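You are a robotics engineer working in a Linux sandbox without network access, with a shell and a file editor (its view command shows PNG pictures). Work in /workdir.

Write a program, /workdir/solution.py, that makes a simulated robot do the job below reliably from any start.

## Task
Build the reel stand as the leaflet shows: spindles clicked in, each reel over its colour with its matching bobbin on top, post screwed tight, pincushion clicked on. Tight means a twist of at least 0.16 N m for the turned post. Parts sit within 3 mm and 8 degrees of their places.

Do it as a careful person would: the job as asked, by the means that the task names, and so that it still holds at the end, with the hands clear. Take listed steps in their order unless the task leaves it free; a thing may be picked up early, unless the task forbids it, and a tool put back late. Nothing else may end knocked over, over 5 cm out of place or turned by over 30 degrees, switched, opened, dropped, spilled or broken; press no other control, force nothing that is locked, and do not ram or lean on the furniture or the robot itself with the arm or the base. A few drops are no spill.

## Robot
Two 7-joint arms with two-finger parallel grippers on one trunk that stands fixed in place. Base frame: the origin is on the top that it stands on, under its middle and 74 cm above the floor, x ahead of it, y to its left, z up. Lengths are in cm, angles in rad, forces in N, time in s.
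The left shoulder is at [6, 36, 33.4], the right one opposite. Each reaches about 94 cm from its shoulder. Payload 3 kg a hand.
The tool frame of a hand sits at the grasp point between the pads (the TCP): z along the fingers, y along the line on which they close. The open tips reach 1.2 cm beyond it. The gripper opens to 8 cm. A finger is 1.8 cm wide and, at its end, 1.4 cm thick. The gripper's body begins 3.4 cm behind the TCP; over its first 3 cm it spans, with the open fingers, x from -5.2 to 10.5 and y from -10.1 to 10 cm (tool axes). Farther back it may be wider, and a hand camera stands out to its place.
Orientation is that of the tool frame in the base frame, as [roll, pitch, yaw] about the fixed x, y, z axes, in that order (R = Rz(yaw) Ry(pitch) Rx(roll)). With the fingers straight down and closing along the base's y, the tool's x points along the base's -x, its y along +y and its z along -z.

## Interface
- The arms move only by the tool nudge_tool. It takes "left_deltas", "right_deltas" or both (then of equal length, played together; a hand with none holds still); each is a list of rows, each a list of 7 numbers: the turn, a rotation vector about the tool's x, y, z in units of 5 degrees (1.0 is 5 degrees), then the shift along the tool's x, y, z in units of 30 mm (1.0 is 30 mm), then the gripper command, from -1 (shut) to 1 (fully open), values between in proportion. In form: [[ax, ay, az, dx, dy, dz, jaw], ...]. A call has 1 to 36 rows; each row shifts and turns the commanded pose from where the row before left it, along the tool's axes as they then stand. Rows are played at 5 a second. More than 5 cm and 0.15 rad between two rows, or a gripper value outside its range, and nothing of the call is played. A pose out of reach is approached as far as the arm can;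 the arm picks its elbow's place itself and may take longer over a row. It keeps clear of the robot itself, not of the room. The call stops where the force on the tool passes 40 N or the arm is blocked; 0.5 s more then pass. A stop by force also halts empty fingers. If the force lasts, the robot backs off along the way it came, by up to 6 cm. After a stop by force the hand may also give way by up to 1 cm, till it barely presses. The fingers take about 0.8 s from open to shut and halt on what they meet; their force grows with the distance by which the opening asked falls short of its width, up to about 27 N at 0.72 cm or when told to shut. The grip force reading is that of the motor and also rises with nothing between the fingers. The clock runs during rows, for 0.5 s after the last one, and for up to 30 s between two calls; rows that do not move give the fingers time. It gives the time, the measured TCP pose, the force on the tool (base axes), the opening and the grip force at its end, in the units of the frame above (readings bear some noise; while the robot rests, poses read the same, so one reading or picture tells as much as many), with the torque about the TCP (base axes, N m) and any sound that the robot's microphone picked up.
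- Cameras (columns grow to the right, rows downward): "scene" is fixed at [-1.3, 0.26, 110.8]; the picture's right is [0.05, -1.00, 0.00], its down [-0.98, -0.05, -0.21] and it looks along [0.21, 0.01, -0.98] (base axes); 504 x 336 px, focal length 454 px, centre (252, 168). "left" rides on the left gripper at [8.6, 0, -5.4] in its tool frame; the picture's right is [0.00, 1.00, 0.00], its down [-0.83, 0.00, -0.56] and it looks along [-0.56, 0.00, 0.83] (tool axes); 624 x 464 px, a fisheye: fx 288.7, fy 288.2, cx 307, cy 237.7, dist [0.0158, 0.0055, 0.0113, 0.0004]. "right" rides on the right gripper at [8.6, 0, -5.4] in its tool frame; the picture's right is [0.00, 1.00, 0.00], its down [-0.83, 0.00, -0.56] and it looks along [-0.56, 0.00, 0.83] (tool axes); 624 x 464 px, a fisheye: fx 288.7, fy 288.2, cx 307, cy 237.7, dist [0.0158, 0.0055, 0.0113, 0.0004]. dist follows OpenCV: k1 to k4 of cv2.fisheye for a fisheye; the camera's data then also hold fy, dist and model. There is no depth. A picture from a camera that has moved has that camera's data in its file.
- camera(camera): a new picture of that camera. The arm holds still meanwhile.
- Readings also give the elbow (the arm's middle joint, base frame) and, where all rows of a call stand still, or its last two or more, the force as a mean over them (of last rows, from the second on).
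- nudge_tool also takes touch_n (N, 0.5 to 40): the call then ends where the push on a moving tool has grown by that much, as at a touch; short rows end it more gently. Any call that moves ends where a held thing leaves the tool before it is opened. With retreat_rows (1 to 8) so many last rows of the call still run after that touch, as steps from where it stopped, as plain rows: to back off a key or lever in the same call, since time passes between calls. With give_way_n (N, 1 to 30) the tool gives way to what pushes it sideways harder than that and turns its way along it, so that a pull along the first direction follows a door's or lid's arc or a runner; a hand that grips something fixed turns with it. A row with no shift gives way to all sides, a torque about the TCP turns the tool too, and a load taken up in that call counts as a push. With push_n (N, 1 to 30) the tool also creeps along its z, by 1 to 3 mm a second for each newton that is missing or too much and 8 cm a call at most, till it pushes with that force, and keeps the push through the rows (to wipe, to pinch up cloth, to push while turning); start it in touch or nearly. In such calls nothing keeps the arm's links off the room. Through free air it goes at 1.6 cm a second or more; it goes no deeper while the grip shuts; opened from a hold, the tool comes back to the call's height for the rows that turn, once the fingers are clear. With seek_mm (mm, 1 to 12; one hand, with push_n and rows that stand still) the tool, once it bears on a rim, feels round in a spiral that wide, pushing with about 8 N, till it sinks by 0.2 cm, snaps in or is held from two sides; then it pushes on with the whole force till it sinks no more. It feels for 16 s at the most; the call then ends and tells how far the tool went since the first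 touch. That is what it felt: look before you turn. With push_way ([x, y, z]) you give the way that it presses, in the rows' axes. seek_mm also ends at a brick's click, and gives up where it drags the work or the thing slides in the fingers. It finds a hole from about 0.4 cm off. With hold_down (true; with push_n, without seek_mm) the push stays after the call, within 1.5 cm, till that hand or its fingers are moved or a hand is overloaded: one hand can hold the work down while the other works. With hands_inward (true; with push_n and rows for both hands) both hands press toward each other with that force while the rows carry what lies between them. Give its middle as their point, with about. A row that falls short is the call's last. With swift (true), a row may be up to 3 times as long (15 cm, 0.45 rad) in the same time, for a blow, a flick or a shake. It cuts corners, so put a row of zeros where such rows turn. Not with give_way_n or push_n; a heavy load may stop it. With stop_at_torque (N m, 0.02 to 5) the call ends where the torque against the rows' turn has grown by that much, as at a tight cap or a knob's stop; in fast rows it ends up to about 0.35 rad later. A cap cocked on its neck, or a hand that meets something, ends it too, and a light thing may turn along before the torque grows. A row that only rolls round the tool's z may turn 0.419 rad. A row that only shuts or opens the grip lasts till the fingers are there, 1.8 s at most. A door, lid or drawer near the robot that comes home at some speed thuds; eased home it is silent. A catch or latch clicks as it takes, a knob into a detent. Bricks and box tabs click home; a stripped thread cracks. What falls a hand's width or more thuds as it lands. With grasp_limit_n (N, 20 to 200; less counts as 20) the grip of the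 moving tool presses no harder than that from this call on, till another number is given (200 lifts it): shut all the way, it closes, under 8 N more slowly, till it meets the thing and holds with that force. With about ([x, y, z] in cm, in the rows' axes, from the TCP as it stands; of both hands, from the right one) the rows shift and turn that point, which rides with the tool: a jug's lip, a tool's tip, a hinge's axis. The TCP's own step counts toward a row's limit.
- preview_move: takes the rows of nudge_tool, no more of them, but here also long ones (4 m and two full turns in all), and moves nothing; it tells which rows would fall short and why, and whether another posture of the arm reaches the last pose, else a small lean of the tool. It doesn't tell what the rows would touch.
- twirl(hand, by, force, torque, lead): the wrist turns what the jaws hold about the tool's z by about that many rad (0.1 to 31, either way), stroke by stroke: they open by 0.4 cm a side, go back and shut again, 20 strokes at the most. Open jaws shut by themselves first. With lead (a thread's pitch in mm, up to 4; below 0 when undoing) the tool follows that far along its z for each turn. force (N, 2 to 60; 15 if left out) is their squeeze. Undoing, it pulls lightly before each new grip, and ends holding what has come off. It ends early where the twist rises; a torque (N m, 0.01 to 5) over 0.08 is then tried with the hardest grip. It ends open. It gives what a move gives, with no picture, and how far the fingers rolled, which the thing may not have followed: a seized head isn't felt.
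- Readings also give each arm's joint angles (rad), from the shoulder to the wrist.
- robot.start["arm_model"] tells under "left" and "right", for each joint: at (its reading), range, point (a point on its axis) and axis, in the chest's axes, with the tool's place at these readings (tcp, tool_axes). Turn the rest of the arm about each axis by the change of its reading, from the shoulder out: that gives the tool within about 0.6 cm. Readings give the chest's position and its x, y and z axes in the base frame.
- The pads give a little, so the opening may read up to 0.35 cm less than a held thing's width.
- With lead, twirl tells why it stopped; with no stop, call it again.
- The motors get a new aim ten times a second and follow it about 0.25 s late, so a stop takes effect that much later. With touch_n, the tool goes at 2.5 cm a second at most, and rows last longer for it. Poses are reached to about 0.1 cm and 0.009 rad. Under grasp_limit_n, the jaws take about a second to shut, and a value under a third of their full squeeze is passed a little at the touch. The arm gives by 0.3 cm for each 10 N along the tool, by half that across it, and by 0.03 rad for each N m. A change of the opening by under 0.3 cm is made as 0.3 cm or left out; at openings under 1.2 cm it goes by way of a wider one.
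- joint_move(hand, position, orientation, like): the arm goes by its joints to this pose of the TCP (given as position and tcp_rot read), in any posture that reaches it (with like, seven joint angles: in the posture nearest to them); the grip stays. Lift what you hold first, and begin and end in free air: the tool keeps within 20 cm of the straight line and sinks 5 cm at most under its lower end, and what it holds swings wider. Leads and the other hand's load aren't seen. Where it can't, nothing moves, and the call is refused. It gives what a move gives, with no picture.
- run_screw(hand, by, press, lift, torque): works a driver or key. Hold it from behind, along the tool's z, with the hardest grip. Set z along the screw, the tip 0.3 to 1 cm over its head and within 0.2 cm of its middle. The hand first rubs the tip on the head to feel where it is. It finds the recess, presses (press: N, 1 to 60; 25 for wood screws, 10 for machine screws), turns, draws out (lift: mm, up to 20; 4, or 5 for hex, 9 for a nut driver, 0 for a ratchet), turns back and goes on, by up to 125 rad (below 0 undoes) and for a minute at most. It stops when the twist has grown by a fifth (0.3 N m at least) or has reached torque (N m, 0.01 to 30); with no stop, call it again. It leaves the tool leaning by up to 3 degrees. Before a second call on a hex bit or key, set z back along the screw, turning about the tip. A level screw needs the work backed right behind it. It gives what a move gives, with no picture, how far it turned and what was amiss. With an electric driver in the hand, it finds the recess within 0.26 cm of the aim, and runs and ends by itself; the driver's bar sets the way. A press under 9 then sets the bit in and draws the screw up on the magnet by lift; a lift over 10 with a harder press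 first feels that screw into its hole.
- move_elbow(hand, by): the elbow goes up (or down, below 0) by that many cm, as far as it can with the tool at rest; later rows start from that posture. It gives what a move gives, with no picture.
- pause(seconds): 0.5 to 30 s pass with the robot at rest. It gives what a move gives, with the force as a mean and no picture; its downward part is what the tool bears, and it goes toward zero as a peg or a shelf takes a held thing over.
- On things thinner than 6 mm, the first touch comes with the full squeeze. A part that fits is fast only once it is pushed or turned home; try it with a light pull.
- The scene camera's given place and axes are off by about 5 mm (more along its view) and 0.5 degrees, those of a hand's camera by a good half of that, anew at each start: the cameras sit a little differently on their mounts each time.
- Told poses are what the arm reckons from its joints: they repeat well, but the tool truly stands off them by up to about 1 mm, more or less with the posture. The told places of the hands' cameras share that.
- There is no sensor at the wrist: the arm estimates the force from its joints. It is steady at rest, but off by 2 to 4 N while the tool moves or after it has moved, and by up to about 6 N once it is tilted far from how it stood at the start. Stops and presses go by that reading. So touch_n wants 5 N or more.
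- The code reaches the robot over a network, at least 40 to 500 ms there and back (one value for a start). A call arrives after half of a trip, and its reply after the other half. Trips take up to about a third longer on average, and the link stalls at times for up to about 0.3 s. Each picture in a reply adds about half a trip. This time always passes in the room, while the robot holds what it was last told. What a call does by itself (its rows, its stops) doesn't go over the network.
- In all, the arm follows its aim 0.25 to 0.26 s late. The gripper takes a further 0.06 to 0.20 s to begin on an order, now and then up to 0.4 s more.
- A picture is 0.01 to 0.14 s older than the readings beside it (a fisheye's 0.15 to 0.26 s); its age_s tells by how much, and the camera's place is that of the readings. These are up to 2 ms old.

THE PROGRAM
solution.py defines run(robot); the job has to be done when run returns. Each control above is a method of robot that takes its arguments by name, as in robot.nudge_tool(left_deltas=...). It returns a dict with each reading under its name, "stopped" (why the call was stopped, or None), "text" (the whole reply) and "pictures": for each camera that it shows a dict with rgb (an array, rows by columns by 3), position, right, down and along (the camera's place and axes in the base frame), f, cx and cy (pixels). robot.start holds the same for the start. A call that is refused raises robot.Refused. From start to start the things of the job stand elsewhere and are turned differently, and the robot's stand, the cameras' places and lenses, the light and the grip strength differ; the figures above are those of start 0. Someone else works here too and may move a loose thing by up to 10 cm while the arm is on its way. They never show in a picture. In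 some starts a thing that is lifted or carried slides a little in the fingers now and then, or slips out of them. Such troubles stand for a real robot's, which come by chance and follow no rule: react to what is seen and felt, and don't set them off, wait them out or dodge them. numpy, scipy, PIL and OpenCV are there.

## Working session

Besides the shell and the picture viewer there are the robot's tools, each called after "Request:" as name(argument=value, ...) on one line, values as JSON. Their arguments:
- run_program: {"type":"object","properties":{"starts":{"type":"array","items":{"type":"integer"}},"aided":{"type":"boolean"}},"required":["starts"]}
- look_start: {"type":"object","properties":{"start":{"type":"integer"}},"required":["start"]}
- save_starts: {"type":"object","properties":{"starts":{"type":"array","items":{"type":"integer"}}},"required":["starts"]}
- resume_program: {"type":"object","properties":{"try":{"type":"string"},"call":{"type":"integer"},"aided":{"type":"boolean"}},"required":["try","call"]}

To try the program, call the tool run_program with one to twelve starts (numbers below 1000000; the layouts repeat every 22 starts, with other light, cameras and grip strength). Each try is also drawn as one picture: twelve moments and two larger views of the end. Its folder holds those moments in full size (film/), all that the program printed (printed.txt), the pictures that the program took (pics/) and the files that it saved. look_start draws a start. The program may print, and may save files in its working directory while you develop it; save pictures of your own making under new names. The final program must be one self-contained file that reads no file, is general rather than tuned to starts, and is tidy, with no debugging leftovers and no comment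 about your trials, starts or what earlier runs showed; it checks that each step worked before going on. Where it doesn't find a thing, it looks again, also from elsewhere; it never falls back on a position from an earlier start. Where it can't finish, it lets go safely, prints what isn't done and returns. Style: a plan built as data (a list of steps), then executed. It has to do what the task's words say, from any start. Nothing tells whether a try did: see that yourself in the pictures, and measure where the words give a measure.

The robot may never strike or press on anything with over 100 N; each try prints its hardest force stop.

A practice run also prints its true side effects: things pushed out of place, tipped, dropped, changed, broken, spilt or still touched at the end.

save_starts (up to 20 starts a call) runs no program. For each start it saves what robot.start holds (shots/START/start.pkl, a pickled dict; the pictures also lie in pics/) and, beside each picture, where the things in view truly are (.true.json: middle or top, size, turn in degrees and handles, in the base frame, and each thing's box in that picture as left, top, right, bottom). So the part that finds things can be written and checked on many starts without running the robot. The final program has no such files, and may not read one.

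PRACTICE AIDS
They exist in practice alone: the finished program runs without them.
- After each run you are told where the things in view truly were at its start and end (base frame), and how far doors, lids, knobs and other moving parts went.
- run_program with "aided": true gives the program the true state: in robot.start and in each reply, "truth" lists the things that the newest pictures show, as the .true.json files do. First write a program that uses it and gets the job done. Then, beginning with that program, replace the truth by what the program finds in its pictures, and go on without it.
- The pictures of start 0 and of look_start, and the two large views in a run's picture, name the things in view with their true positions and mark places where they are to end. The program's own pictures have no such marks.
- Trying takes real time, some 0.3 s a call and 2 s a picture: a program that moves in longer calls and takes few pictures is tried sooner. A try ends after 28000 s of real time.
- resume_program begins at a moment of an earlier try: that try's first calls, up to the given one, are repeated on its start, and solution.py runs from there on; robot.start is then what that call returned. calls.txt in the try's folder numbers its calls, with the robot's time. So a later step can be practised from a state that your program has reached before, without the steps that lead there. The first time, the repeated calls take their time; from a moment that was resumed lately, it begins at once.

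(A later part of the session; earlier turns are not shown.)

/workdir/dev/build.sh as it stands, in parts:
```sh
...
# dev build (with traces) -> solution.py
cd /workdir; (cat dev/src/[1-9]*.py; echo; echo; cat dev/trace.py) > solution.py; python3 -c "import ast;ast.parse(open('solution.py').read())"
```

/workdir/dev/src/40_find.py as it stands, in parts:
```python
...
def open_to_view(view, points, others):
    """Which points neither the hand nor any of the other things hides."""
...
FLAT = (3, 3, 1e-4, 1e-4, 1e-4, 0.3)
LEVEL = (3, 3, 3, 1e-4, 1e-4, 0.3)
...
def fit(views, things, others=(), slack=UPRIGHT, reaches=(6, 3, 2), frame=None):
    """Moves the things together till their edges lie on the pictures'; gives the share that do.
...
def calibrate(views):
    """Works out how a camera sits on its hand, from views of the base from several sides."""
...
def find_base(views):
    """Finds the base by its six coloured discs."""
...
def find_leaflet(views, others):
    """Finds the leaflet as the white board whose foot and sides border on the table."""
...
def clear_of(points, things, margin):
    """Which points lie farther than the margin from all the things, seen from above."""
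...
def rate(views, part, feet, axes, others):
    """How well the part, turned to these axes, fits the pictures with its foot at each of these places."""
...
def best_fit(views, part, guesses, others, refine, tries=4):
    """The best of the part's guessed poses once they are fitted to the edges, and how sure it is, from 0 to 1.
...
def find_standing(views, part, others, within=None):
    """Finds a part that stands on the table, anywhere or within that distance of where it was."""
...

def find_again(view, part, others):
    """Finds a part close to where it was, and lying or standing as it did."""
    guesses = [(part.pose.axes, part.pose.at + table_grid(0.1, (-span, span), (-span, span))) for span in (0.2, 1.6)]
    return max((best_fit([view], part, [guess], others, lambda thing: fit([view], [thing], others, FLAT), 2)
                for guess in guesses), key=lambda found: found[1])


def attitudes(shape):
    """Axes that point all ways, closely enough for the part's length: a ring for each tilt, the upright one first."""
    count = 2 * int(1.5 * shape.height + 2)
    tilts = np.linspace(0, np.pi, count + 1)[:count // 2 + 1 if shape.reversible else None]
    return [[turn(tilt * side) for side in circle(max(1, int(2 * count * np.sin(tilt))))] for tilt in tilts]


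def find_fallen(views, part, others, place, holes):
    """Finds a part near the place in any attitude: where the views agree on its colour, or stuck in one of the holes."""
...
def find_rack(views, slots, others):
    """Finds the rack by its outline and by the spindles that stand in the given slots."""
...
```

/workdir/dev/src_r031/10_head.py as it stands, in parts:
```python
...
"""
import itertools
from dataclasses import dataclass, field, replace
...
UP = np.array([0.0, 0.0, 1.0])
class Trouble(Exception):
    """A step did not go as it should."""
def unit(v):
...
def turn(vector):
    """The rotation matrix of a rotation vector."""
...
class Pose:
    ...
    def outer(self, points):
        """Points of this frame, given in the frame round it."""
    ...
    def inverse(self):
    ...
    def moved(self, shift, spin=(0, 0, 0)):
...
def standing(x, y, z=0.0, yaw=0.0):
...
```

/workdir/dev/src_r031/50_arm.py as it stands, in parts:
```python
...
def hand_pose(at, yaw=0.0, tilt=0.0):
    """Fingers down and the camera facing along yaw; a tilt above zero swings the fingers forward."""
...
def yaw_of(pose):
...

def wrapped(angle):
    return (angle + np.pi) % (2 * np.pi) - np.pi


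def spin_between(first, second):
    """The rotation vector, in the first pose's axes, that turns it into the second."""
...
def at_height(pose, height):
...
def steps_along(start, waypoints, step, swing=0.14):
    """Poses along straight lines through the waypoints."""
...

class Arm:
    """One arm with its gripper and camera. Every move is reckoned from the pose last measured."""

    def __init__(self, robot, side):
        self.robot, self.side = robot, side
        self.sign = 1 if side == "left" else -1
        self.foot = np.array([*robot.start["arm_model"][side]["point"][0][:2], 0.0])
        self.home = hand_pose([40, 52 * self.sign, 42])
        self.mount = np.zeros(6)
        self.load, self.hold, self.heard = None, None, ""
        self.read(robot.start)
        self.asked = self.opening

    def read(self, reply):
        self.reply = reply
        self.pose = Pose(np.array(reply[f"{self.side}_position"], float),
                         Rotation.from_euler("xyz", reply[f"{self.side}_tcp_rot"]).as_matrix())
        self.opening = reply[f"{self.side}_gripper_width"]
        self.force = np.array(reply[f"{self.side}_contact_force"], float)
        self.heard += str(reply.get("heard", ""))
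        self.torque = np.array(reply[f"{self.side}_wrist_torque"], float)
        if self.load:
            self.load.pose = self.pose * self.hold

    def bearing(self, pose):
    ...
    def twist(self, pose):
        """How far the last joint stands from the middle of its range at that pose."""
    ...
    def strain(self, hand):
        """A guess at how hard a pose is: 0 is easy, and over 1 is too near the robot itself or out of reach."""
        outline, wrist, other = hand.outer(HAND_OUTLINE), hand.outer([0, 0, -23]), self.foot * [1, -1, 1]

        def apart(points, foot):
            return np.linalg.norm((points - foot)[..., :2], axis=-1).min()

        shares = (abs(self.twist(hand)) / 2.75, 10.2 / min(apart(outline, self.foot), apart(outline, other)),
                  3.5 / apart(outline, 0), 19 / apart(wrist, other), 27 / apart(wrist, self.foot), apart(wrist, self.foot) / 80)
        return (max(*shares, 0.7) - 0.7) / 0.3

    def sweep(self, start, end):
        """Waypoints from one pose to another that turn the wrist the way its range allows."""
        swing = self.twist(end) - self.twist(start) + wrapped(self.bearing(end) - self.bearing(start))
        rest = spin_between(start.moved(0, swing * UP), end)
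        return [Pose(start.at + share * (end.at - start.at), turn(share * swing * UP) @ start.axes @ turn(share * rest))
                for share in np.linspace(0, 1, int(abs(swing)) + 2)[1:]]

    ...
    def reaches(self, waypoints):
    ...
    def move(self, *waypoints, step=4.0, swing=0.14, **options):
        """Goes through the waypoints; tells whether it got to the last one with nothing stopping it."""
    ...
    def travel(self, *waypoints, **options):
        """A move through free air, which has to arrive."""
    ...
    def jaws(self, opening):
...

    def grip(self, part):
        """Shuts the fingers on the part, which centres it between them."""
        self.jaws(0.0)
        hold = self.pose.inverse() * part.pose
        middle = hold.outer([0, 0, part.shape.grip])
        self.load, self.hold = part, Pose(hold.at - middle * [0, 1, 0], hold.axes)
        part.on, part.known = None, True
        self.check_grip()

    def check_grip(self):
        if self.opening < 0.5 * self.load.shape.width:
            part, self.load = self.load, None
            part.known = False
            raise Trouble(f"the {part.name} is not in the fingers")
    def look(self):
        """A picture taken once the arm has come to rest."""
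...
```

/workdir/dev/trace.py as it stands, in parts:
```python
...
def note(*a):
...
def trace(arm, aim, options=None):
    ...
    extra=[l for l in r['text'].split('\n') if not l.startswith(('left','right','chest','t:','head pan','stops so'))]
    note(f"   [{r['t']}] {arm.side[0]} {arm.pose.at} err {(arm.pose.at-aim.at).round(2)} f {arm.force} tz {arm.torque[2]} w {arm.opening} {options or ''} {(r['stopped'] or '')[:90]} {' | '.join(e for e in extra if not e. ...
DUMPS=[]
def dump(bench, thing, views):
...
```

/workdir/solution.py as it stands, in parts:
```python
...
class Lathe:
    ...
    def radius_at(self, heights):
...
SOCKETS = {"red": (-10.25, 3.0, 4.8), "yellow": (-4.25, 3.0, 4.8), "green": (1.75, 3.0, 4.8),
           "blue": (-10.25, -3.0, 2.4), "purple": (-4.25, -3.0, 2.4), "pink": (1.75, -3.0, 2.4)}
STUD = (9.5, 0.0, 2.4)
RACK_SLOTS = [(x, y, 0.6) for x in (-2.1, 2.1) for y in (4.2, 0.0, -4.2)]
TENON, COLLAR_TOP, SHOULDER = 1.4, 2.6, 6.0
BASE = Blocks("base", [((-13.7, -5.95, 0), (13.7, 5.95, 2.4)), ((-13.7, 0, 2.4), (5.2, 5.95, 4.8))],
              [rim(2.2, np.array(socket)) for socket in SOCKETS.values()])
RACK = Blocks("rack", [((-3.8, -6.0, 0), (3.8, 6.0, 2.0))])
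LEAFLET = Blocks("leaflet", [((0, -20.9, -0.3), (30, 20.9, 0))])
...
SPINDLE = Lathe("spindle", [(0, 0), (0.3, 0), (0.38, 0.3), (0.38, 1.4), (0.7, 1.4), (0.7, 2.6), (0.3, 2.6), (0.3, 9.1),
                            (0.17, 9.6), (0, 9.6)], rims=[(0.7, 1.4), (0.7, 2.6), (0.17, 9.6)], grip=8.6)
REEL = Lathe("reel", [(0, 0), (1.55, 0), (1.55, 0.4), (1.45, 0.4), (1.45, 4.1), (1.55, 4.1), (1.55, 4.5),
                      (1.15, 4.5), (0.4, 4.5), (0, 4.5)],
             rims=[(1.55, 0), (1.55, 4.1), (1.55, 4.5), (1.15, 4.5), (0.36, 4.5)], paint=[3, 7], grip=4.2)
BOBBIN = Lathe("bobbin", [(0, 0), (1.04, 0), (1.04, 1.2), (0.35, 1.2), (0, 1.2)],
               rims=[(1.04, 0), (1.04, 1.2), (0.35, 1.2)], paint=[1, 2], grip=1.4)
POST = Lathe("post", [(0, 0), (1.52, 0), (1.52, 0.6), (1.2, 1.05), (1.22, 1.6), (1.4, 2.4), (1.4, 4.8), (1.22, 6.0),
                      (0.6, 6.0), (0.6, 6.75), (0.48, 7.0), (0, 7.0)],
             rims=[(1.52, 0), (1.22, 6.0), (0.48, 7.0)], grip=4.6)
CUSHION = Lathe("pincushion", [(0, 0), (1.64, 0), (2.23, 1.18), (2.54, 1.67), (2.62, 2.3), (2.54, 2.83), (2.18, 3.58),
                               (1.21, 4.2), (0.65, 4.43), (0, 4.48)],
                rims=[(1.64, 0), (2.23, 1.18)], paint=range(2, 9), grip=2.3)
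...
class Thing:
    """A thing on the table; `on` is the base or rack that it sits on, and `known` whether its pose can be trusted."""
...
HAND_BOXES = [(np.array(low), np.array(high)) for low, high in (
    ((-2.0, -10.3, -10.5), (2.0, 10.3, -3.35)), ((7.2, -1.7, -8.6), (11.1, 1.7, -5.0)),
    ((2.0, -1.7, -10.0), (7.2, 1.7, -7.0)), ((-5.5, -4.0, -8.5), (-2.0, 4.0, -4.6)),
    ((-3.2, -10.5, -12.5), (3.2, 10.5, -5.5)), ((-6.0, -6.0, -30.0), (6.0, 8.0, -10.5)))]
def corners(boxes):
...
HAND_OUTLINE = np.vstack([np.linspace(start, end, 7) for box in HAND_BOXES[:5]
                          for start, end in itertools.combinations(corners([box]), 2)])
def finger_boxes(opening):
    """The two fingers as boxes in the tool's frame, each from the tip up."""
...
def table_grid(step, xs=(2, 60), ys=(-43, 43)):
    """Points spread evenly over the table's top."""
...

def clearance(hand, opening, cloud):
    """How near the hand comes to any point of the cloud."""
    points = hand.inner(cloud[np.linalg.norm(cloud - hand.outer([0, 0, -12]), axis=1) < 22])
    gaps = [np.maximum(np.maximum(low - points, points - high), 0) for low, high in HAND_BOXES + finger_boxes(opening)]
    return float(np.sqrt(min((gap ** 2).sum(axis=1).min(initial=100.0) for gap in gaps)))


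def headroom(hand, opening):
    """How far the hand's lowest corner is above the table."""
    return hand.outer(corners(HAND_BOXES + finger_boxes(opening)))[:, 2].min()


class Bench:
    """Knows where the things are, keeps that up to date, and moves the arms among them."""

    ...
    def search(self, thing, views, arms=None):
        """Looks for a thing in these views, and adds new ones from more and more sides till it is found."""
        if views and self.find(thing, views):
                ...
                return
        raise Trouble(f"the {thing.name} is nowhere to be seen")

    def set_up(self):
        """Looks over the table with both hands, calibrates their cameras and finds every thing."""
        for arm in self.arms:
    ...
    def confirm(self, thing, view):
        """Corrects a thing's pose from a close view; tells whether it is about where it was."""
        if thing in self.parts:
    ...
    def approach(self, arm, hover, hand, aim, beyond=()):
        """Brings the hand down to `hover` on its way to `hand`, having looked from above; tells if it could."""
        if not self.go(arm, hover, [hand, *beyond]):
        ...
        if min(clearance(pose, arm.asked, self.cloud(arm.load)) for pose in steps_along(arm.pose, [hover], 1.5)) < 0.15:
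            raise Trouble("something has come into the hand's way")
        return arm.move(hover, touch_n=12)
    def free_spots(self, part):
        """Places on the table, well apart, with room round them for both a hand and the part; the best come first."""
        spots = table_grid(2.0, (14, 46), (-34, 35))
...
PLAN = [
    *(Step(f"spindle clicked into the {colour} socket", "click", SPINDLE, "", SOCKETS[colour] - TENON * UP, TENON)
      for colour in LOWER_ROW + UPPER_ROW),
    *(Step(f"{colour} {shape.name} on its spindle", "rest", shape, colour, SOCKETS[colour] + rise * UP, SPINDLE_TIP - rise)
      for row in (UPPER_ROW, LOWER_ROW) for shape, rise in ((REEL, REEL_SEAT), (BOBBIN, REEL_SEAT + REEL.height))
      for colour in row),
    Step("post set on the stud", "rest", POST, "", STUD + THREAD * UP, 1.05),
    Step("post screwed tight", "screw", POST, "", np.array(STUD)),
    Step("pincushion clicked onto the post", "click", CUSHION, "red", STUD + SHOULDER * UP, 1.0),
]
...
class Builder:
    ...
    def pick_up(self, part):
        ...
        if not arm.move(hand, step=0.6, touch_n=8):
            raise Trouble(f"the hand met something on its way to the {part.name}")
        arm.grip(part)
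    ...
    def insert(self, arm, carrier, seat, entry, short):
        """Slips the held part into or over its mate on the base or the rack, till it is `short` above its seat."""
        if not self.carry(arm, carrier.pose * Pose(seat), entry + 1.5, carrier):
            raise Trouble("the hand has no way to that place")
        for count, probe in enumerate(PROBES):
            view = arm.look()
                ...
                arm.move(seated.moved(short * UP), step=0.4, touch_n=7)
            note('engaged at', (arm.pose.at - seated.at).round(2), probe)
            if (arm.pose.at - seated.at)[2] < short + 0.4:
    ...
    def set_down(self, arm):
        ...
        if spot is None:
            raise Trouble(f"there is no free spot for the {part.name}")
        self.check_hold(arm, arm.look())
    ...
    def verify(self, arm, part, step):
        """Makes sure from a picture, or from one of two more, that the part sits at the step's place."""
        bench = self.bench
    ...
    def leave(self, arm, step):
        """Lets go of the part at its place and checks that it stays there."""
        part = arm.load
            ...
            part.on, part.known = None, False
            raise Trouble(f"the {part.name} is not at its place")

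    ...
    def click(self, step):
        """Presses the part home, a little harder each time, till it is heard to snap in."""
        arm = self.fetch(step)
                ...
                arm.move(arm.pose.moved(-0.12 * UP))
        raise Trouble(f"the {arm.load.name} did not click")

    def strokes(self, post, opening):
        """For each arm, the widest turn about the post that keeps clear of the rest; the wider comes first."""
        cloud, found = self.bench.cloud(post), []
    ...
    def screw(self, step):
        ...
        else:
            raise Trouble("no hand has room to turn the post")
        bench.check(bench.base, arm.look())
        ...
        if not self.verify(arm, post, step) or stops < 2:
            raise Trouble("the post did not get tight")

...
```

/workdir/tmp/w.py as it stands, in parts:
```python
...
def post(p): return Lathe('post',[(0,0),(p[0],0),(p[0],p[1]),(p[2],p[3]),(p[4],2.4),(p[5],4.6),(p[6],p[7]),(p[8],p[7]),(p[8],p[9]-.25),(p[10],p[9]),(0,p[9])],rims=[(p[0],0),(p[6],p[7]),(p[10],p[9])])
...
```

View /workdir/tmp/a.png

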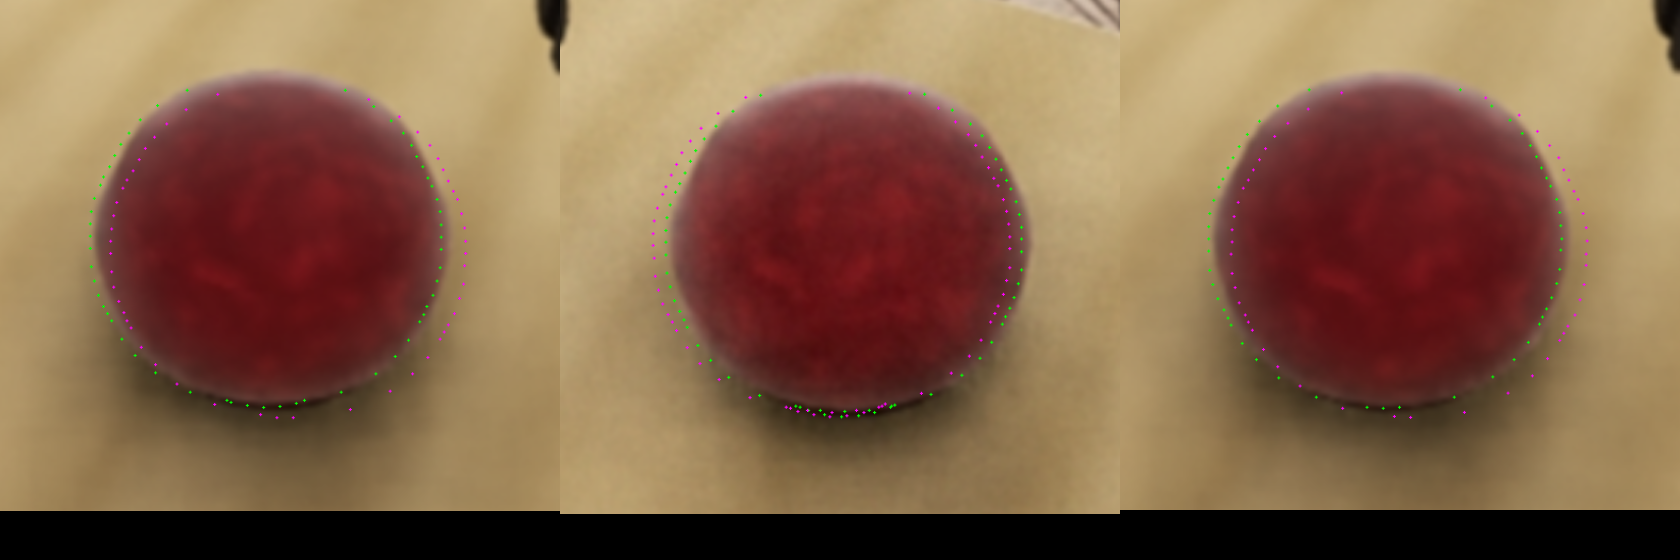

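```bash
cd /workdir && python3 - <<'EOF'
p='dev/src/40_find.py'; s=open(p).read()
a=s.index('def find_again'); b=s.index('def attitudes')
s=s[:a]+'''def find_again(view, part, others):
    """Finds a part close to where it was, and lying or standing as it did."""
    def refine(thing):
        return fit([view], [thing], others, FLAT, (9, 6, 3, 2))

    return max((best_fit([view], part, [(part.pose.axes, part.pose.at + shifts)], others, refine, 2)
                for shifts in (np.zeros((1, 3)), table_grid(0.1, (-1.6, 1.6), (-1.6, 1.6)))), key=lambda found: found[1])


'''+s[b:]
open(p,'w').write(s)

p='dev/src/50_arm.py'; s=open(p).read()
s=s.replace('''def wrapped(angle):''','''def slant_of(hold):
    """The tilt of the hand at which a part with this pose in the tool's frame stands upright."""
    return np.arctan2(-hold.axis[0], -hold.axis[2])


def wrapped(angle):''')
s=s.replace('''class Arm:
''','''def clearance(hand, opening, cloud):
    """How near the hand comes to any point of the cloud."""
    points = hand.inner(cloud[np.linalg.norm(cloud - hand.outer([0, 0, -12]), axis=1) < 22])
    gaps = [np.maximum(np.maximum(low - points, points - high), 0) for low, high in HAND_BOXES + finger_boxes(opening)]
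    return float(np.sqrt(min((gap ** 2).sum(axis=1).min(initial=100.0) for gap in gaps)))


def headroom(hand, opening):
    """How far the hand's lowest corner is above the table."""
    return hand.outer(corners(HAND_BOXES + finger_boxes(opening)))[:, 2].min()


class Arm:
''')
s=s.replace('''        self.home = hand_pose''','''        self.other_foot = self.foot * [1, -1, 1]
        self.home = hand_pose''')
s=s.replace('''        self.load, self.hold, self.heard = None, None, ""
''','''        self.load, self.hold, self.snapped = None, None, False
''')
s=s.replace('''        self.heard += str(reply.get("heard", ""))
        self.torque = np.array(reply[f"{self.side}_wrist_torque"], float)
''','''        self.snapped |= "snap" in str(reply.get("heard"))
''')
a=s.index('        outline, wrist, other ='); b=s.index('    def sweep')
s=s[:a]+'''        outline, wrist = hand.outer(HAND_OUTLINE), hand.outer([0, 0, -23])

        def apart(points, foot):
            return np.linalg.norm((points - foot)[..., :2], axis=-1).min()

        shares = (abs(self.twist(hand)) / 2.75, 3.5 / apart(outline, 0),
                  10.2 / apart(outline, self.foot), 10.2 / apart(outline, self.other_foot),
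                  27 / apart(wrist, self.foot), 19 / apart(wrist, self.other_foot), apart(wrist, self.foot) / 80)
        return (max(*shares, 0.7) - 0.7) / 0.3

    def hanging(self, pose):
        """How far the hand or its load reaches below the TCP at that pose."""
        load = (pose * self.hold).outer(self.load.shape.cloud)[:, 2].min() if self.load else np.inf
        return pose.at[2] - min(load, headroom(pose, self.asked))

'''+s[b:]
a=s.index('    def grip(self, part)'); b=s.index('    def check_grip')
s=s[:a]+'''    def grip(self, part):
        """Shuts the fingers on the part, which centres it and lines it up with the pads."""
        self.jaws(0.0)
        hold = self.pose.inverse() * part.pose
        station = -hold.at @ hold.axis
        axes = turn(np.cross(hold.axis, unit(hold.axis * [1, 0, 1]))) @ hold.axes
        self.load, self.hold = part, Pose(hold.outer(station * UP) * [1, 0, 1] - station * axes[:, 2], axes)
        part.on, part.known, part.pose = None, True, self.pose * self.hold
        self.check_grip()

'''+s[b:]
open(p,'w').write(s)

p='dev/trace.py'; s=open(p).read()
s=s.replace("{arm.torque[2]}","{r[arm.side+'_wrist_torque'][2]}")
open(p,'w').write(s)
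EOF
cat > dev/src/60_bench.py <<'EOF'
# ---------------------------------------------------------------- the table and what is on it

SKYLINE = 14.5
# How sure a finder has to be: where a part is expected, in a search, and to end a search in all attitudes early.
LIKELY, SURE, CERTAIN = 0.42, 0.52, 0.73
# Rounds of places to look from, as the left hand's x, y, z and yaw; the right hand takes their mirror images.
LOOKOUTS = [[(26, 27, 26, 0.0), (26, 8, 26, 0.0)],
            [(36, 30, 27, -1.2), (32, -14, 27, -1.6)],
            [(38, 22, 29, -2.6), (24, -4, 22, -2.9)]]


class Bench:
    """Knows where the things are, keeps that up to date, and moves the arms among them."""

    def __init__(self, robot):
        self.arms = [Arm(robot, "left"), Arm(robot, "right")]
        self.base, self.leaflet, self.rack, self.post = Thing(BASE), Thing(LEAFLET), Thing(RACK), Thing(POST)
        self.parts = [Thing(CUSHION, "red"), *(Thing(shape, colour) for shape in (REEL, BOBBIN) for colour in SOCKETS),
                      *(Thing(SPINDLE, pose=standing(*slot), on=self.rack) for slot in RACK_SLOTS), self.post]

    def things(self, *without):
        return [thing for thing in [self.base, self.leaflet, self.rack, *self.parts]
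                if (thing.on or thing).known and thing not in without]

    def loose(self):
        """The parts that are neither in a hand nor in the rack or the base."""
        return [part for part in self.parts if not part.on and all(arm.load is not part for arm in self.arms)]

    def cloud(self, *without):
        return np.vstack([thing.cloud for thing in self.things(*without)] + [np.zeros((0, 3))])

    def obstacles(self, part, pose):
        """What a hand has to keep clear of with the part at that pose: all but the parts that share its axis."""
        mates = [other for other in self.parts if other.on and np.linalg.norm((other.pose.at - pose.at)[:2]) < 0.5]
        return self.cloud(part, *mates)

    def floor(self, point):
        """The height of the table, the base or the rack under a point."""
        cloud = self.cloud(self.leaflet, *self.parts)
        under = (np.linalg.norm((cloud - point)[:, :2], axis=1) < 0.6) & (cloud[:, 2] < point[2])
        return cloud[under, 2].max(initial=0.0)

    def group(self, thing):
        """A thing with the parts that sit in it."""
        return [thing] + [part for part in self.parts if part.on is thing]

    def put(self, thing, pose):
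        """Notes where a thing is, together with what sits in it."""
        change = pose * thing.pose.inverse()
        for member in self.group(thing):
            member.pose = change * member.pose
        thing.known = True

    def vacancies(self, shape):
        """The empty places that a wooden part of that shape can stand in, each as a thing and a place on it."""
        places = {SPINDLE: [*((self.base, socket - TENON * UP) for socket in SOCKETS.values()),
                            *((self.rack, np.array(slot)) for slot in RACK_SLOTS)],
                  POST: [(self.base, np.array(STUD))]}.get(shape, [])
        taken = [part.pose.at for part in self.things() if part.shape is shape]
        return [(carrier, seat) for carrier, seat in places
                if carrier.known and all(np.linalg.norm(carrier.pose.outer(seat) - foot) > 1.5 for foot in taken)]

    def free_spots(self, part):
        """Places on the table, well apart, with room round them for both a hand and the part; the best come first."""
        spots = table_grid(2.0, (14, 46), (-34, 35))
        room = cKDTree(self.cloud(part)[:, :2]).query(spots[:, :2])[0]
        inner = np.min([np.linalg.norm(spots - arm.foot, axis=1) for arm in self.arms], axis=0)
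        merit = np.minimum(room, 7.0) - 0.06 * np.linalg.norm(spots - part.pose.at * [1, 1, 0], axis=1)
        good = (room > part.shape.radius + 2.0) & (inner > 21) & (np.linalg.norm(spots, axis=1) > 18)
        chosen = []
        for spot in spots[good][np.argsort(-merit[good])]:
            if all(np.linalg.norm(spot - other) > 4 for other in chosen):
                chosen.append(spot)
        return chosen

    @staticmethod
    def climb(arm, pose, height):
        """Two waypoints from a pose up to that height; near the other arm's foot, the upper one draws back from it."""
        if pose.at[2] > height - 1:
            return [pose, at_height(pose, max(height, pose.at[2]))]
        away = (pose.at - arm.other_foot) * [1, 1, 0]
        return [at_height(pose, max(height - SKYLINE / 2, pose.at[2])),
                at_height(pose, height).moved(unit(away) * np.clip(26 - np.linalg.norm(away), 0, 5))]

    def route(self, arm, goal, beyond=()):
        """Waypoints up and across to above the goal, and those down to it, if all are within reach."""
        cloud = self.cloud(arm.load)
        for rise, via in itertools.product((0, 7), ([], [(30, 0)], [(38, 24 * arm.sign)])):
            height = SKYLINE + max(arm.hanging(arm.pose), arm.hanging(goal)) + rise
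            (knee, start), (slope, end) = (self.climb(arm, pose, height) for pose in (arm.pose, goal))
            stops = [start] + [Pose(np.array([x, y, pose.at[2]]), pose.axes) for x, y in via for pose in (start, end)]
            across = [pose for pair in zip(stops, stops[1:] + [end]) for pose in arm.sweep(*pair)]
            if (min(clearance(pose, arm.asked, cloud) for pose in steps_along(start, across, 4.0, 0.4)) > 1.0
                    and min(clearance(pose, arm.asked, cloud) for pose in steps_along(knee, [start], 1.5)) > 0.1
                    and arm.reaches([knee, start, *across, slope, goal, *beyond])):
                return [knee, start, *across], [slope, goal]
        return [], []

    def park(self, arm):
        if np.linalg.norm(arm.pose.at - arm.home.at) > 3:
            arm.travel(*(self.route(arm, arm.home)[0] or [*self.climb(arm, arm.pose, 38), arm.home]))

    def go(self, arm, goal, beyond=()):
        """Takes the hand to the goal, or above it if it is low, with the other arm out of the way.

        Gives the waypoints that lead down to the goal, or none if there is no way.
        """
        for other in self.arms:
            if other is not arm:
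                self.park(other)
        way, descent = self.route(arm, goal, beyond)
        return descent if way and arm.move(*way) else []

    def approach(self, arm, hover, hand, aim, beyond=()):
        """Brings the hand down to `hover` on its way to `hand`, having looked from above; tells if it could."""
        descent = self.go(arm, hover, [hand, *beyond])
        if not descent:
            return False
        self.check(aim, arm.look())
        cloud = self.cloud(arm.load)
        if min(clearance(pose, arm.asked, cloud) for pose in steps_along(arm.pose, descent, 1.5)) < 0.05:
            raise Trouble("something has come into the hand's way")
        return arm.move(*descent, touch_n=12)

    def survey(self, lookouts, arms):
        return [arm.look() for arm in arms for x, y, z, yaw in lookouts
                if self.go(arm, hand_pose([x, y * arm.sign, z], yaw * arm.sign, -0.25))]

    def look_round(self, place):
        """Views of a place from all round, by the arm that gets there more easily or else by both."""
        views = []
        for arm in sorted(self.arms, key=lambda arm: abs(np.linalg.norm((place - arm.foot)[:2]) - 48)):
            if len(views) < 3 and not arm.load:
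                arm.asked, neutral = 8.0, arm.bearing(Pose(place)) - arm.sign * np.pi / 4
                views += [arm.look() for twist in (-2.3, -0.8, 0.8, 2.3)
                          if self.go(arm, hand_pose([*place[:2], 20], neutral + twist, -0.2))]
        return views

    def find(self, thing, views, within=None):
        """Looks in these views for a thing that stands on the table, and notes its pose; tells if it was found."""
        others = self.things(*self.group(thing))
        slots = [thing.pose.inner(part.pose.at) for part in self.group(thing)[1:]]
        if thing is self.base:
            pose, sureness = find_base(views)
        elif thing is self.leaflet:
            pose, sureness = find_leaflet(views, others)
        elif thing is self.rack and slots:
            pose, sureness = find_rack(views, slots, others)
        elif thing.shape in (RACK, SPINDLE):
            return False
        else:
            pose, sureness = find_standing(views, thing, others, within)
        note('find', thing.name, len(views), within, pose.at.round(2), (pose.at - thing.pose.at).round(2), round(sureness, 2))
        if sureness > SURE:
            self.put(thing, pose)
        return sureness > SURE

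    def search(self, thing, views, arms=None):
        """Looks for a thing in these views, and adds new ones from more and more sides till it is found."""
        if views and self.find(thing, views):
            return
        for lookouts in LOOKOUTS[bool(views):]:
            new = self.survey(lookouts, arms or self.arms)
            views += new
            if new and (self.find(thing, views) or self.find(thing, new)):
                return
        raise Trouble(f"the {thing.name} is nowhere to be seen")

    def recover(self, part):
        """Looks for a lost part, however it lies: round the place where it was last, then all over the table."""
        last = np.clip(part.pose.at, (14, -36, 0), (46, 36, 0))
        holes = [carrier.pose.outer(seat + TENON * UP) for carrier, seat in self.vacancies(part.shape)]
        others, found = self.things(part), [(None, SURE)]
        for place in [last, *sorted(table_grid(22, (19, 42), (-26, 27)) + [0, 4, 0], key=lambda place: np.linalg.norm(place - last))]:
            views = self.look_round(place)
            dump(self, part, views)
            if len(views) > 1:
                found.append(find_fallen(views, part, others, place, holes))
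                if part is self.post:
                    found.append(find_standing(views, replace(part, pose=Pose(place)), others, 16))
            pose, sureness = max(found, key=lambda pair: pair[1])
            note('RECOVER', part.name, place, len(views), found[-1][1], pose and (replace(part, pose=pose).middle, pose.axis), sureness)
            if sureness > CERTAIN:
                break
        if pose is None:
            raise Trouble(f"the {part.name} is nowhere to be seen")
        self.put(part, pose)

    def catch_up(self):
        """Finds whatever has been lost sight of."""
        for thing in (self.base, self.rack):
            if not thing.known and (thing is self.base or self.group(thing)[1:]):
                self.search(thing, [])
        for part in self.loose():
            if not part.known:
                self.recover(part)

    def set_up(self):
        """Looks over the table with both hands, calibrates their cameras and finds every thing."""
        for arm in self.arms:
            arm.travel(at_height(arm.pose, max(arm.pose.at[2], 38)), arm.home)
        views = []
        for arm in self.arms:
            own = []
            for thing in (self.base, self.leaflet):
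                self.search(thing, own, [arm])
            middle = self.base.pose.outer(SOCKETS["yellow"] * np.array([1, 0, 0]))
            near = [arm.look() for yaw, z in ((0.9, 17), (0, 16), (-0.9, 17), (-1.8, 17), (-2.7, 20))
                    if self.go(arm, hand_pose(middle + z * UP, yaw * arm.sign))]
            arm.mount = calibrate(own + near)
            views += own
        for thing in [self.base, self.leaflet, *(part for part in self.parts if part.colour), self.rack, self.post]:
            self.search(thing, views)

    def confirm(self, thing, view):
        """Corrects a thing's pose from a close view; tells whether it is about where it was."""
        group = self.group(thing)
        if thing in self.parts:
            pose, sureness = find_again(view, thing, self.things(thing))
        else:
            copies = [replace(member) for member in group]
            sureness = fit([view], copies, self.things(*group), LEVEL if thing is self.base else FLAT)
            pose = copies[0].pose
        note('confirm', thing.name, (pose.at - thing.pose.at).round(2), round(sureness, 2))
        there = sureness > (LIKELY if thing in self.parts else SURE)
        if there:
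            self.put(thing, pose)
        return there

    def check(self, aim, view):
        """Makes sure that the thing aimed at has stayed where it was, and follows up the parts near the hand."""
        if aim:
            before = aim.pose
            if not self.confirm(aim, view):
                aim.known = aim.pose.axis[2] > 0.99 and self.find(aim, [view], 12.0)
                raise Trouble(f"the {aim.name} is not where it was")
            if np.linalg.norm(aim.pose.at - before.at) > 1.0:
                raise Trouble(f"the {aim.name} has shifted")
        for part in self.loose():
            others = self.things(part)
            if (part is not aim and np.linalg.norm((part.pose.at - view.tool.at)[:2]) < 20
                    and open_to_view(view, part.cloud, others).all()
                    and rate([view], part, part.pose.at[None], part.pose.axes, others)[0] < 0.3
                    and find_again(view, part, others)[1] < 0.3):
                self.find(part, [view], 11.0)


EOF
cat > dev/src/70_job.py <<'EOF'
# ---------------------------------------------------------------- the job

@dataclass(frozen=True, eq=False)
class Step:
    """What is done with which part, where its foot ends on the base, and how far above that it meets its mate."""
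    label: str
    action: str
    shape: Lathe = None
    colour: str = ""
    seat: np.ndarray = None
    entry: float = 0.0


UPPER_ROW, LOWER_ROW = ("green", "yellow", "red"), ("pink", "purple", "blue")
REEL_SEAT, SPINDLE_TIP, THREAD = COLLAR_TOP - TENON, SPINDLE.height - TENON, 0.35
PLAN = [
    Step("table looked over", "look_over"),
    *(Step(f"spindle clicked into the {colour} socket", "click", SPINDLE, "", SOCKETS[colour] - TENON * UP, TENON)
      for colour in LOWER_ROW + UPPER_ROW),
    *(Step(f"{colour} {shape.name} on its spindle", "rest", shape, colour, SOCKETS[colour] + rise * UP, SPINDLE_TIP - rise)
      for row in (UPPER_ROW, LOWER_ROW) for shape, rise in ((REEL, REEL_SEAT), (BOBBIN, REEL_SEAT + REEL.height))
      for colour in row),
    Step("post set on the stud", "rest", POST, "", STUD + THREAD * UP, 1.05),
    Step("post screwed tight", "screw", POST, "", np.array(STUD)),
    Step("pincushion clicked onto the post", "click", CUSHION, "red", STUD + SHOULDER * UP, 1.0),
    Step("hands clear", "withdraw"),
]
TRIES = 8

# Ways to take a part, plainest first: the hand's tilt, and how far the part is ahead of and beside the TCP.
# The tilted ones reach parts that stand close to an arm's foot, and serve to right those that lie.
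TAKES = [(0, 0, 0), (0, 0.5, 0), (0, -0.5, 0), (0.3, 0, 0), (0.45, 0.3, 0), (0.55, 0.6, 0), (-0.4, 0, 0), (-0.7, 0, 0),
         (-0.9, -0.5, 0), (0.55, 0.6, 2.2), (0.55, 0.6, -2.2), (-0.9, -0.5, 2.6), (-0.9, -0.5, -2.6)]
# The least room round the hand and the most strain on the arm: as wanted, and as put up with.
LIMITS = [(0.3, 1.05), (0.1, 1.25)]
SPINS = np.arange(0, 2 * np.pi, np.pi / 24)
# Where a part is tried, along the tool's x and y, when it keeps landing on the rim of its mate.
PROBES = [(0, 0), (0, 0), (0.15, 0), (-0.15, 0), (0, 0.13), (0, -0.13), (0.3, 0), (-0.3, 0)]


def spun(pose, hold):
    """The hand's poses that have the part at that pose, turned every way about the vertical."""
    return [pose.moved(0, spin * UP) * hold.inverse() for spin in SPINS]


def alike(first, second):
    return np.linalg.norm(first.at - second.at) < 1.0 and np.linalg.norm(spin_between(first, second)) < 0.25


class Builder:
    """Carries out the steps of the plan."""

    def __init__(self, robot):
        self.bench = Bench(robot)
        self.failures = (Trouble, robot.Refused)
        self.tried = []

    def options(self, arm, hands, opening, cloud, limits):
        """A few of the hand's poses that keep within the limits and differ from each other; the best come first."""
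        rated = []
        for hand in hands:
            strain = arm.strain(hand)
            repeated = limits is LIMITS[0] and any(alike(hand, other) for other in self.tried)
            if strain < limits[1] and headroom(hand, opening) > -0.2 and not repeated:
                room = min(clearance(hand.moved(lift * UP), opening, cloud) for lift in (0, 2))
                if room > limits[0]:
                    rated.append((min(room, 1.2) - 0.6 * strain - 0.05 * abs(arm.twist(hand)), hand))
        chosen = []
        for _, hand in sorted(rated, key=lambda option: -option[0]):
            if not any(alike(hand, other) for other in chosen):
                chosen.append(hand)
        return chosen[:5]

    def takes(self, part, limits):
        """Yields ways to grip the part, each as an arm, its pose, its opening and the part's pose.

        Those come first with which the hand has to tilt least to have the part upright.
        """
        bench, shape, groups = self.bench, part.shape, {}
        ends = [part.pose, part.pose * Pose(shape.height * UP, turn([np.pi, 0, 0]))][:1 + shape.reversible]
        floor = bench.floor(part.pose.outer(shape.waist * UP))
        for (rank, (tilt, ahead, beside)), yaw, pose in itertools.product(enumerate(TAKES), SPINS, ends):
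            hand, opening = hand_pose(np.zeros(3), yaw, tilt), min(shape.width + 1.7 + 2 * abs(beside), 8.0)
            slant = abs(slant_of(hand.inverse() * pose))
            if abs(hand.axes[:, 1] @ pose.axis) < 0.15 and slant < (1.7 if shape.reversible else 2.4):
                station = np.interp(slant, (0.1, 0.5), (shape.grip, shape.waist))
                hand = hand.moved(pose.outer(station * UP) - turn(yaw * UP) @ [ahead, beside, 0])
                hand = hand.moved(max(floor + 0.13 - headroom(hand, opening), 0) * UP)
                groups.setdefault((round(slant / 0.15) + 5 * (beside != 0), rank, opening, pose), []).append(hand)
        cloud = bench.obstacles(part, part.pose)
        for (*_, opening, pose), hands in sorted(groups.items(), key=lambda group: group[0][:2]):
            for arm in sorted(bench.arms, key=lambda arm: arm.sign * pose.at[1]):
                for hand in self.options(arm, hands, opening, cloud[cloud[:, 2] > floor + 0.1], limits):
                    yield arm, hand, opening, pose

    def grasp(self, parts):
        """Grips the first of these parts that a hand can get at; gives the arm."""
        bench = self.bench
        for limits, part in itertools.product(LIMITS, parts):
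            for arm, hand, arm.asked, part.pose in self.takes(part, limits):
                take, planned = part.pose.inverse() * hand, hand
                if bench.approach(arm, at_height(hand, part.top + 2.6), hand, part.on or part, [hand.moved(10 * UP)]):
                    note('take', part.name, arm.side, 'tilt', round(slant_of(hand.inverse()), 2), 'slant', round(slant_of(take.inverse()), 2), take.at, 'yaw', round(yaw_of(hand), 2), 'room', round(clearance(hand, arm.asked, bench.cloud(part)), 2), 'strain', round(arm.strain(hand), 2))
                    bench.check(part.on or part, arm.look())
                    hand = at_height(part.pose * take, planned.at[2])
                    self.tried.append(hand)
                    arm.travel(at_height(hand, arm.pose.at[2] - 0.6), step=1.0)
                    arm.move(hand, step=0.6, touch_n=8)
                    if np.linalg.norm(arm.pose.at - hand.at) > 0.4:
                        raise Trouble(f"the hand met something on its way to the {part.name}")
                    arm.grip(part)
                    self.tried.pop()
                    return arm
        raise Trouble(f"no hand can get at the {parts[0].name}")

    def carry(self, arm, hands, above, aim=None, limits=LIMITS):
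        """Brings the hand with its load to that height above one of these poses; tells whether there was a way."""
        opening, cloud = arm.load.shape.width + 1.1, self.bench.obstacles(arm.load, hands[0] * arm.hold)
        return any(self.bench.approach(arm, hand.moved(above * UP), hand, aim)
                   for limit in limits for hand in self.options(arm, hands, opening, cloud, limit))

    def check_hold(self, arm, least):
        """Finds how the held part sits: its sideways place, and its whole pose if it has slid by `least` or more."""
        view, part, frame = arm.look(), arm.load, arm.pose

        def refine(thing):
            return fit([view], [thing], [], (0.3, 0.2, 0.3, 0.01, 0.05, 1e-4), frame=frame)

        seen = replace(part)
        quality = refine(seen)
        note('held', arm.hold.at, (frame.inverse() * seen.pose).at - arm.hold.at, (frame.inverse() * seen.pose).axis, round(quality, 2))
        if quality < 0.75:
            shifts = np.array([(x, 0, z) for x in np.arange(-1.2, 1.3, 0.1) for z in np.arange(-1.5, 1.6, 0.1)])
            swung = [frame * Pose(np.zeros(3), turn([0, pitch, 0])) * arm.hold for pitch in np.arange(-0.5, 0.51, 0.04)]
            guesses = [(pose.axes, pose.at + shifts @ frame.axes.T) for pose in swung]
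            pose, _ = best_fit([view], part, guesses, [], refine, 8)
            seen = max(seen, replace(part, pose=pose), key=refine)
            quality = refine(seen)
            note('SLID', (frame.inverse() * seen.pose).at - arm.hold.at, (frame.inverse() * seen.pose).axis, round(quality, 2))
        if quality > SURE:
            hold = frame.inverse() * seen.pose
            if np.linalg.norm(seen.cloud - part.cloud, axis=1).max() < least:
                hold = arm.hold.moved((hold.at - arm.hold.at) * [0, 1, 0])
            arm.hold, part.pose = hold, frame * hold
        return view

    def insert(self, arm, carrier, seat, entry, short):
        """Slips the held part into or over its mate on the base or the rack, till it is `short` above its seat.

        Tells whether the hand had a way there.
        """
        part = arm.load
        if not self.carry(arm, spun(carrier.pose * Pose(seat), arm.hold), entry + 1.5, carrier):
            return False
        for count, probe in enumerate(PROBES):
            self.bench.check(carrier, self.check_hold(arm, 0.25 if part.colour and not count else 0.0))
            foot = carrier.pose.outer(seat) + arm.pose.axes[:, :2] @ probe * [1, 1, 0]
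            seated = Pose(foot, turn(np.cross(part.pose.axis, UP)) @ part.pose.axes) * arm.hold.inverse()
            if (arm.move(seated.moved((entry + 0.9) * UP), seated.moved((entry + 0.3) * UP), step=0.5, touch_n=8)
                    and arm.move(seated.moved((entry - 0.5) * UP), step=0.15, touch_n=7)):
                arm.move(seated.moved(short * UP), step=0.4, touch_n=7)
            note('engaged at', (arm.pose.at - seated.at).round(2), probe)
            if (arm.pose.at - seated.at)[2] < short + 0.4:
                return True
            arm.travel(at_height(arm.pose, seated.at[2] + entry + 1.3), step=0.6)
        self.tried.append(seated)
        raise Trouble(f"the {part.name} did not slip into place")

    @staticmethod
    def let_go(arm):
        part, arm.load = arm.load, None
        arm.jaws(min(arm.opening + 1.2, 8.0))
        arm.travel(at_height(arm.pose, max(part.top, arm.pose.at[2]) + 3.0), step=1.2)

    @staticmethod
    def lower(arm):
        """Lowers the held part till it rests on what is under it."""
        down = arm.pose.moved(-arm.load.cloud[:, 2].min() * UP)
        if arm.move(down.moved(0.6 * UP), step=0.5, touch_n=8):
            arm.move(down, step=0.15, touch_n=6)

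    def can_right(self, part, pose):
        """Whether the part, lying at that pose, has room round it and can be taken so as to be stood up."""
        lying = replace(part, pose=pose)
        if not clear_of(lying.cloud, self.bench.things(part), 1.5).all():
            return False
        best = next(self.takes(lying, LIMITS[0]), None)
        return best is not None and abs(slant_of(best[1].inverse() * best[3])) < 1.1

    def set_down(self, arm):
        """Puts the held part on a free spot: upright, or so nearly that it rights itself, or else lying."""
        part, shape, slant = arm.load, arm.load.shape, slant_of(arm.hold)
        rights_itself = 0.6 * np.arctan2(shape.radius_at(0.1), shape.height / 2)
        for tilt in (np.pi / 2,) if shape is SPINDLE else (0.0, rights_itself, np.pi / 2):
            pose = hand_pose(np.zeros(3), 0, slant - np.copysign(tilt, slant)) * arm.hold
            centre = pose.outer(0.5 * shape.height * UP) * [1, 1, 0] + pose.outer(shape.cloud)[:, 2].min() * UP
            for spot in self.bench.free_spots(part):
                hands = [Pose(spot, turn(spin * UP)) * pose.moved(-centre) * arm.hold.inverse() for spin in SPINS]
                if tilt > rights_itself:
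                    hands = [hand for hand in hands[::2] if self.can_right(part, hand * arm.hold)]
                if hands and self.carry(arm, hands, 1.8, limits=LIMITS[:1]):
                    note('set down', part.name, spot, 'tilt', tilt, 'slant', slant)
                    self.check_hold(arm, 0.25)
                    arm.travel(arm.pose.moved(0, np.cross(part.pose.axis, UP) * (tilt == 0)), step=0.5)
                    self.lower(arm)
                    self.let_go(arm)
                    part.pose = part.pose if tilt > rights_itself else Pose(part.pose.at * [1, 1, 0])
                    return
        raise Trouble(f"there is no free spot for the {part.name}")

    def relay(self, arm, step):
        """Puts down a part that is held aslant, so that it can be taken again from above."""
        bench, part = self.bench, arm.load
        if part.shape is SPINDLE:
            slots = [vacancy for vacancy in bench.vacancies(SPINDLE) if vacancy[0] is bench.rack]
            for carrier, seat in [(bench.base, step.seat), *slots]:
                if self.insert(arm, carrier, seat, TENON, 0.3):
                    self.let_go(arm)
                    part.pose, part.on = carrier.pose * Pose(seat), carrier
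                    return
        self.set_down(arm)

    def engaged(self, part, step):
        """Whether the part already is in or on the step's mate."""
        off = self.bench.base.pose.inner(part.pose.at) - step.seat
        return np.linalg.norm(off[:2]) < 0.4 and off[2] < 0.7 and part.pose.axis[2] > 0.99

    def bring(self, step, short):
        """Gives an arm that holds the step's part from above, engaged with its mate till `short` above its seat."""
        bench = self.bench

        def urgency(part):
            return clear_of(part.cloud, [bench.base], 0).all(), part.pose.axis[2] < 0.99

        for _ in range(5):
            bench.catch_up()
            spare = [part for part in bench.parts if (part.shape, part.colour, part.placed) == (step.shape, step.colour, False)]
            arm = next((arm for arm in bench.arms if arm.load), None) or self.grasp(sorted(spare, key=urgency))
            from_above, axis = abs(slant_of(arm.hold)) < 0.2, arm.load.pose.axis
            if from_above and self.engaged(arm.load, step):
                return arm
            arm.travel(arm.pose.moved(2.5 * (axis if axis[2] > 0.7 else UP)), step=0.8)
            if from_above and self.insert(arm, bench.base, step.seat, step.entry, short):
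                return arm
            self.relay(arm, step)
        raise Trouble(f"the {step.shape.name} can't be brought to its place")

    def verify(self, arm, part, step):
        """Makes sure from a picture, or from one of two more, that the part sits at the step's place."""
        bench = self.bench
        part.pose, part.on = bench.base.pose * Pose(step.seat), bench.base
        for swing in (0, 0.7, -0.7):
            if swing and not bench.go(arm, hand_pose(part.middle, yaw_of(arm.pose) + swing).moved(12 * UP)):
                continue
            view = arm.look()
            bench.confirm(bench.base, view)
            seen = replace(part)
            quality = fit([view], [seen], bench.things(part), (0.1, 0.1, 3, 1e-4, 1e-4, 1e-4))
            note('DONE', step.label, (seen.pose.at - part.pose.at).round(2), round(quality, 2))
            if quality > LIKELY and np.linalg.norm(seen.pose.at - part.pose.at) < 0.3:
                return True
        return False

    def leave(self, arm, step):
        """Lets go of the part at its place and checks that it stays there."""
        part = arm.load
        self.let_go(arm)
        part.placed = self.verify(arm, part, step)
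        if not part.placed:
            part.on, part.known = None, False
            raise Trouble(f"the {part.name} is not at its place")

    def strokes(self, opening):
        """For each arm, the widest turn about the post that keeps clear of the rest; the wider comes first."""
        bench, found = self.bench, []
        cloud, at = bench.cloud(bench.post), bench.base.pose.outer(STUD + 5.5 * UP)
        for arm in bench.arms:
            neutral = arm.bearing(Pose(at)) - arm.sign * np.pi / 4
            hands = [hand_pose(at, neutral + twist) for twist in np.arange(2.7, -2.7, -0.05)]
            runs = [list(run) for free, run in itertools.groupby(
                hands, lambda hand: arm.strain(hand) < 1.0 and clearance(hand, opening, cloud) > 0.6) if free]
            if runs:
                run = max(runs, key=len)
                spare = max(len(run) - 37, 0) // 2
                found.append((len(run), arm, run[spare], run[-1 - spare]))
        return [stroke[1:] for stroke in sorted(found, key=lambda stroke: -stroke[0]) if stroke[0] > 16]

    @staticmethod
    def tighten(arm, first, last):
        """Turns the post stroke by stroke; tells whether it stopped the hand, and at once again with a new grip."""
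        opening, turned, stopped = arm.asked, 0.0, False
        while turned < 45:
            arm.jaws(0.0)
            if arm.opening < 0.8 * POST.width:
                break
            arm.move(last, swing=0.055, stop_at_torque=(0.3 if turned < 33 else 0.22) + 0.04 * stopped)
            swung, again = np.linalg.norm(spin_between(first, arm.pose)), stopped
            turned, stopped = turned + max(swung, 0.5), "torque" in str(arm.reply["stopped"])
            note('swung', round(swung, 2), round(turned, 1), stopped)
            if again and stopped and swung < 0.45:
                return True
            arm.jaws(opening)
            arm.travel(first)
        return False

    def look_over(self, _):
        self.bench.set_up()

    def rest(self, step):
        self.leave(self.bring(step, 0.1), step)

    def click(self, step):
        """Presses the part home, a little harder each time, till it is heard to snap in."""
        arm = self.bring(step, 0.4)
        for _ in range(24):
            if any(each.snapped for each in self.bench.arms):
                return self.leave(arm, step)
            if arm.force[2] < 36:
                arm.move(arm.pose.moved(-0.12 * UP))
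        arm.travel(arm.pose.moved((step.entry + 2.5) * UP), step=0.6)
        raise Trouble(f"the {arm.load.name} did not click")

    def screw(self, step):
        bench, opening = self.bench, POST.width + 1.2
        bench.catch_up()
        for arm, first, last in self.strokes(opening):
            arm.asked, planned = opening, bench.base.pose
            if bench.approach(arm, at_height(first, bench.post.top + 2.6), first, bench.base, arm.sweep(first, last)):
                break
        else:
            raise Trouble("no hand has room to turn the post")
        bench.check(bench.base, arm.look())
        first, last = (bench.base.pose * planned.inverse() * hand for hand in (first, last))
        note('stroke', arm.side, yaw_of(first), yaw_of(last))
        arm.travel(at_height(first, arm.pose.at[2] - 0.6), first, step=0.6, touch_n=8)
        tight = self.tighten(arm, first, last)
        arm.jaws(opening)
        arm.travel(at_height(arm.pose, bench.post.top + 3.0), step=1.2)
        if not (self.verify(arm, bench.post, step) and tight):
            raise Trouble("the post did not get tight")

    def withdraw(self, _):
        """Puts down what a hand may still hold, and parks both."""
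        for arm in sorted(self.bench.arms, key=lambda arm: not arm.load):
            if arm.load:
                with contextlib.suppress(*self.failures):
                    self.set_down(arm)
            if arm.load:
                self.lower(arm)
                self.let_go(arm)
            self.bench.park(arm)

    def do(self, step):
        """Tries a step till it has worked; tells whether it has."""
        self.tried = []
        for arm in self.bench.arms:
            arm.snapped = False
        for _ in range(TRIES):
            try:
                getattr(self, step.action)(step)
                return True
            except self.failures as failure:
                print(f"{step.label}: {failure}")
                note('TROUBLE', step.label, failure)
        return False


def run(robot):
    builder = Builder(robot)
    for index, step in enumerate(PLAN):
        if not builder.do(step):
            undone = [later.label for later in PLAN[index:-1]] + [PLAN[-1].label] * (not builder.do(PLAN[-1]))
            print("Not done:", "; ".join(undone))
            return
    print("The reel stand is built.")
EOF
sed -i 's/^import itertools/import contextlib\nimport itertools/' dev/src/10_head.py; sh dev/build.sh; python3 -m pyflakes solution.py 2>/dev/null | head
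```

```text
(no output)
```

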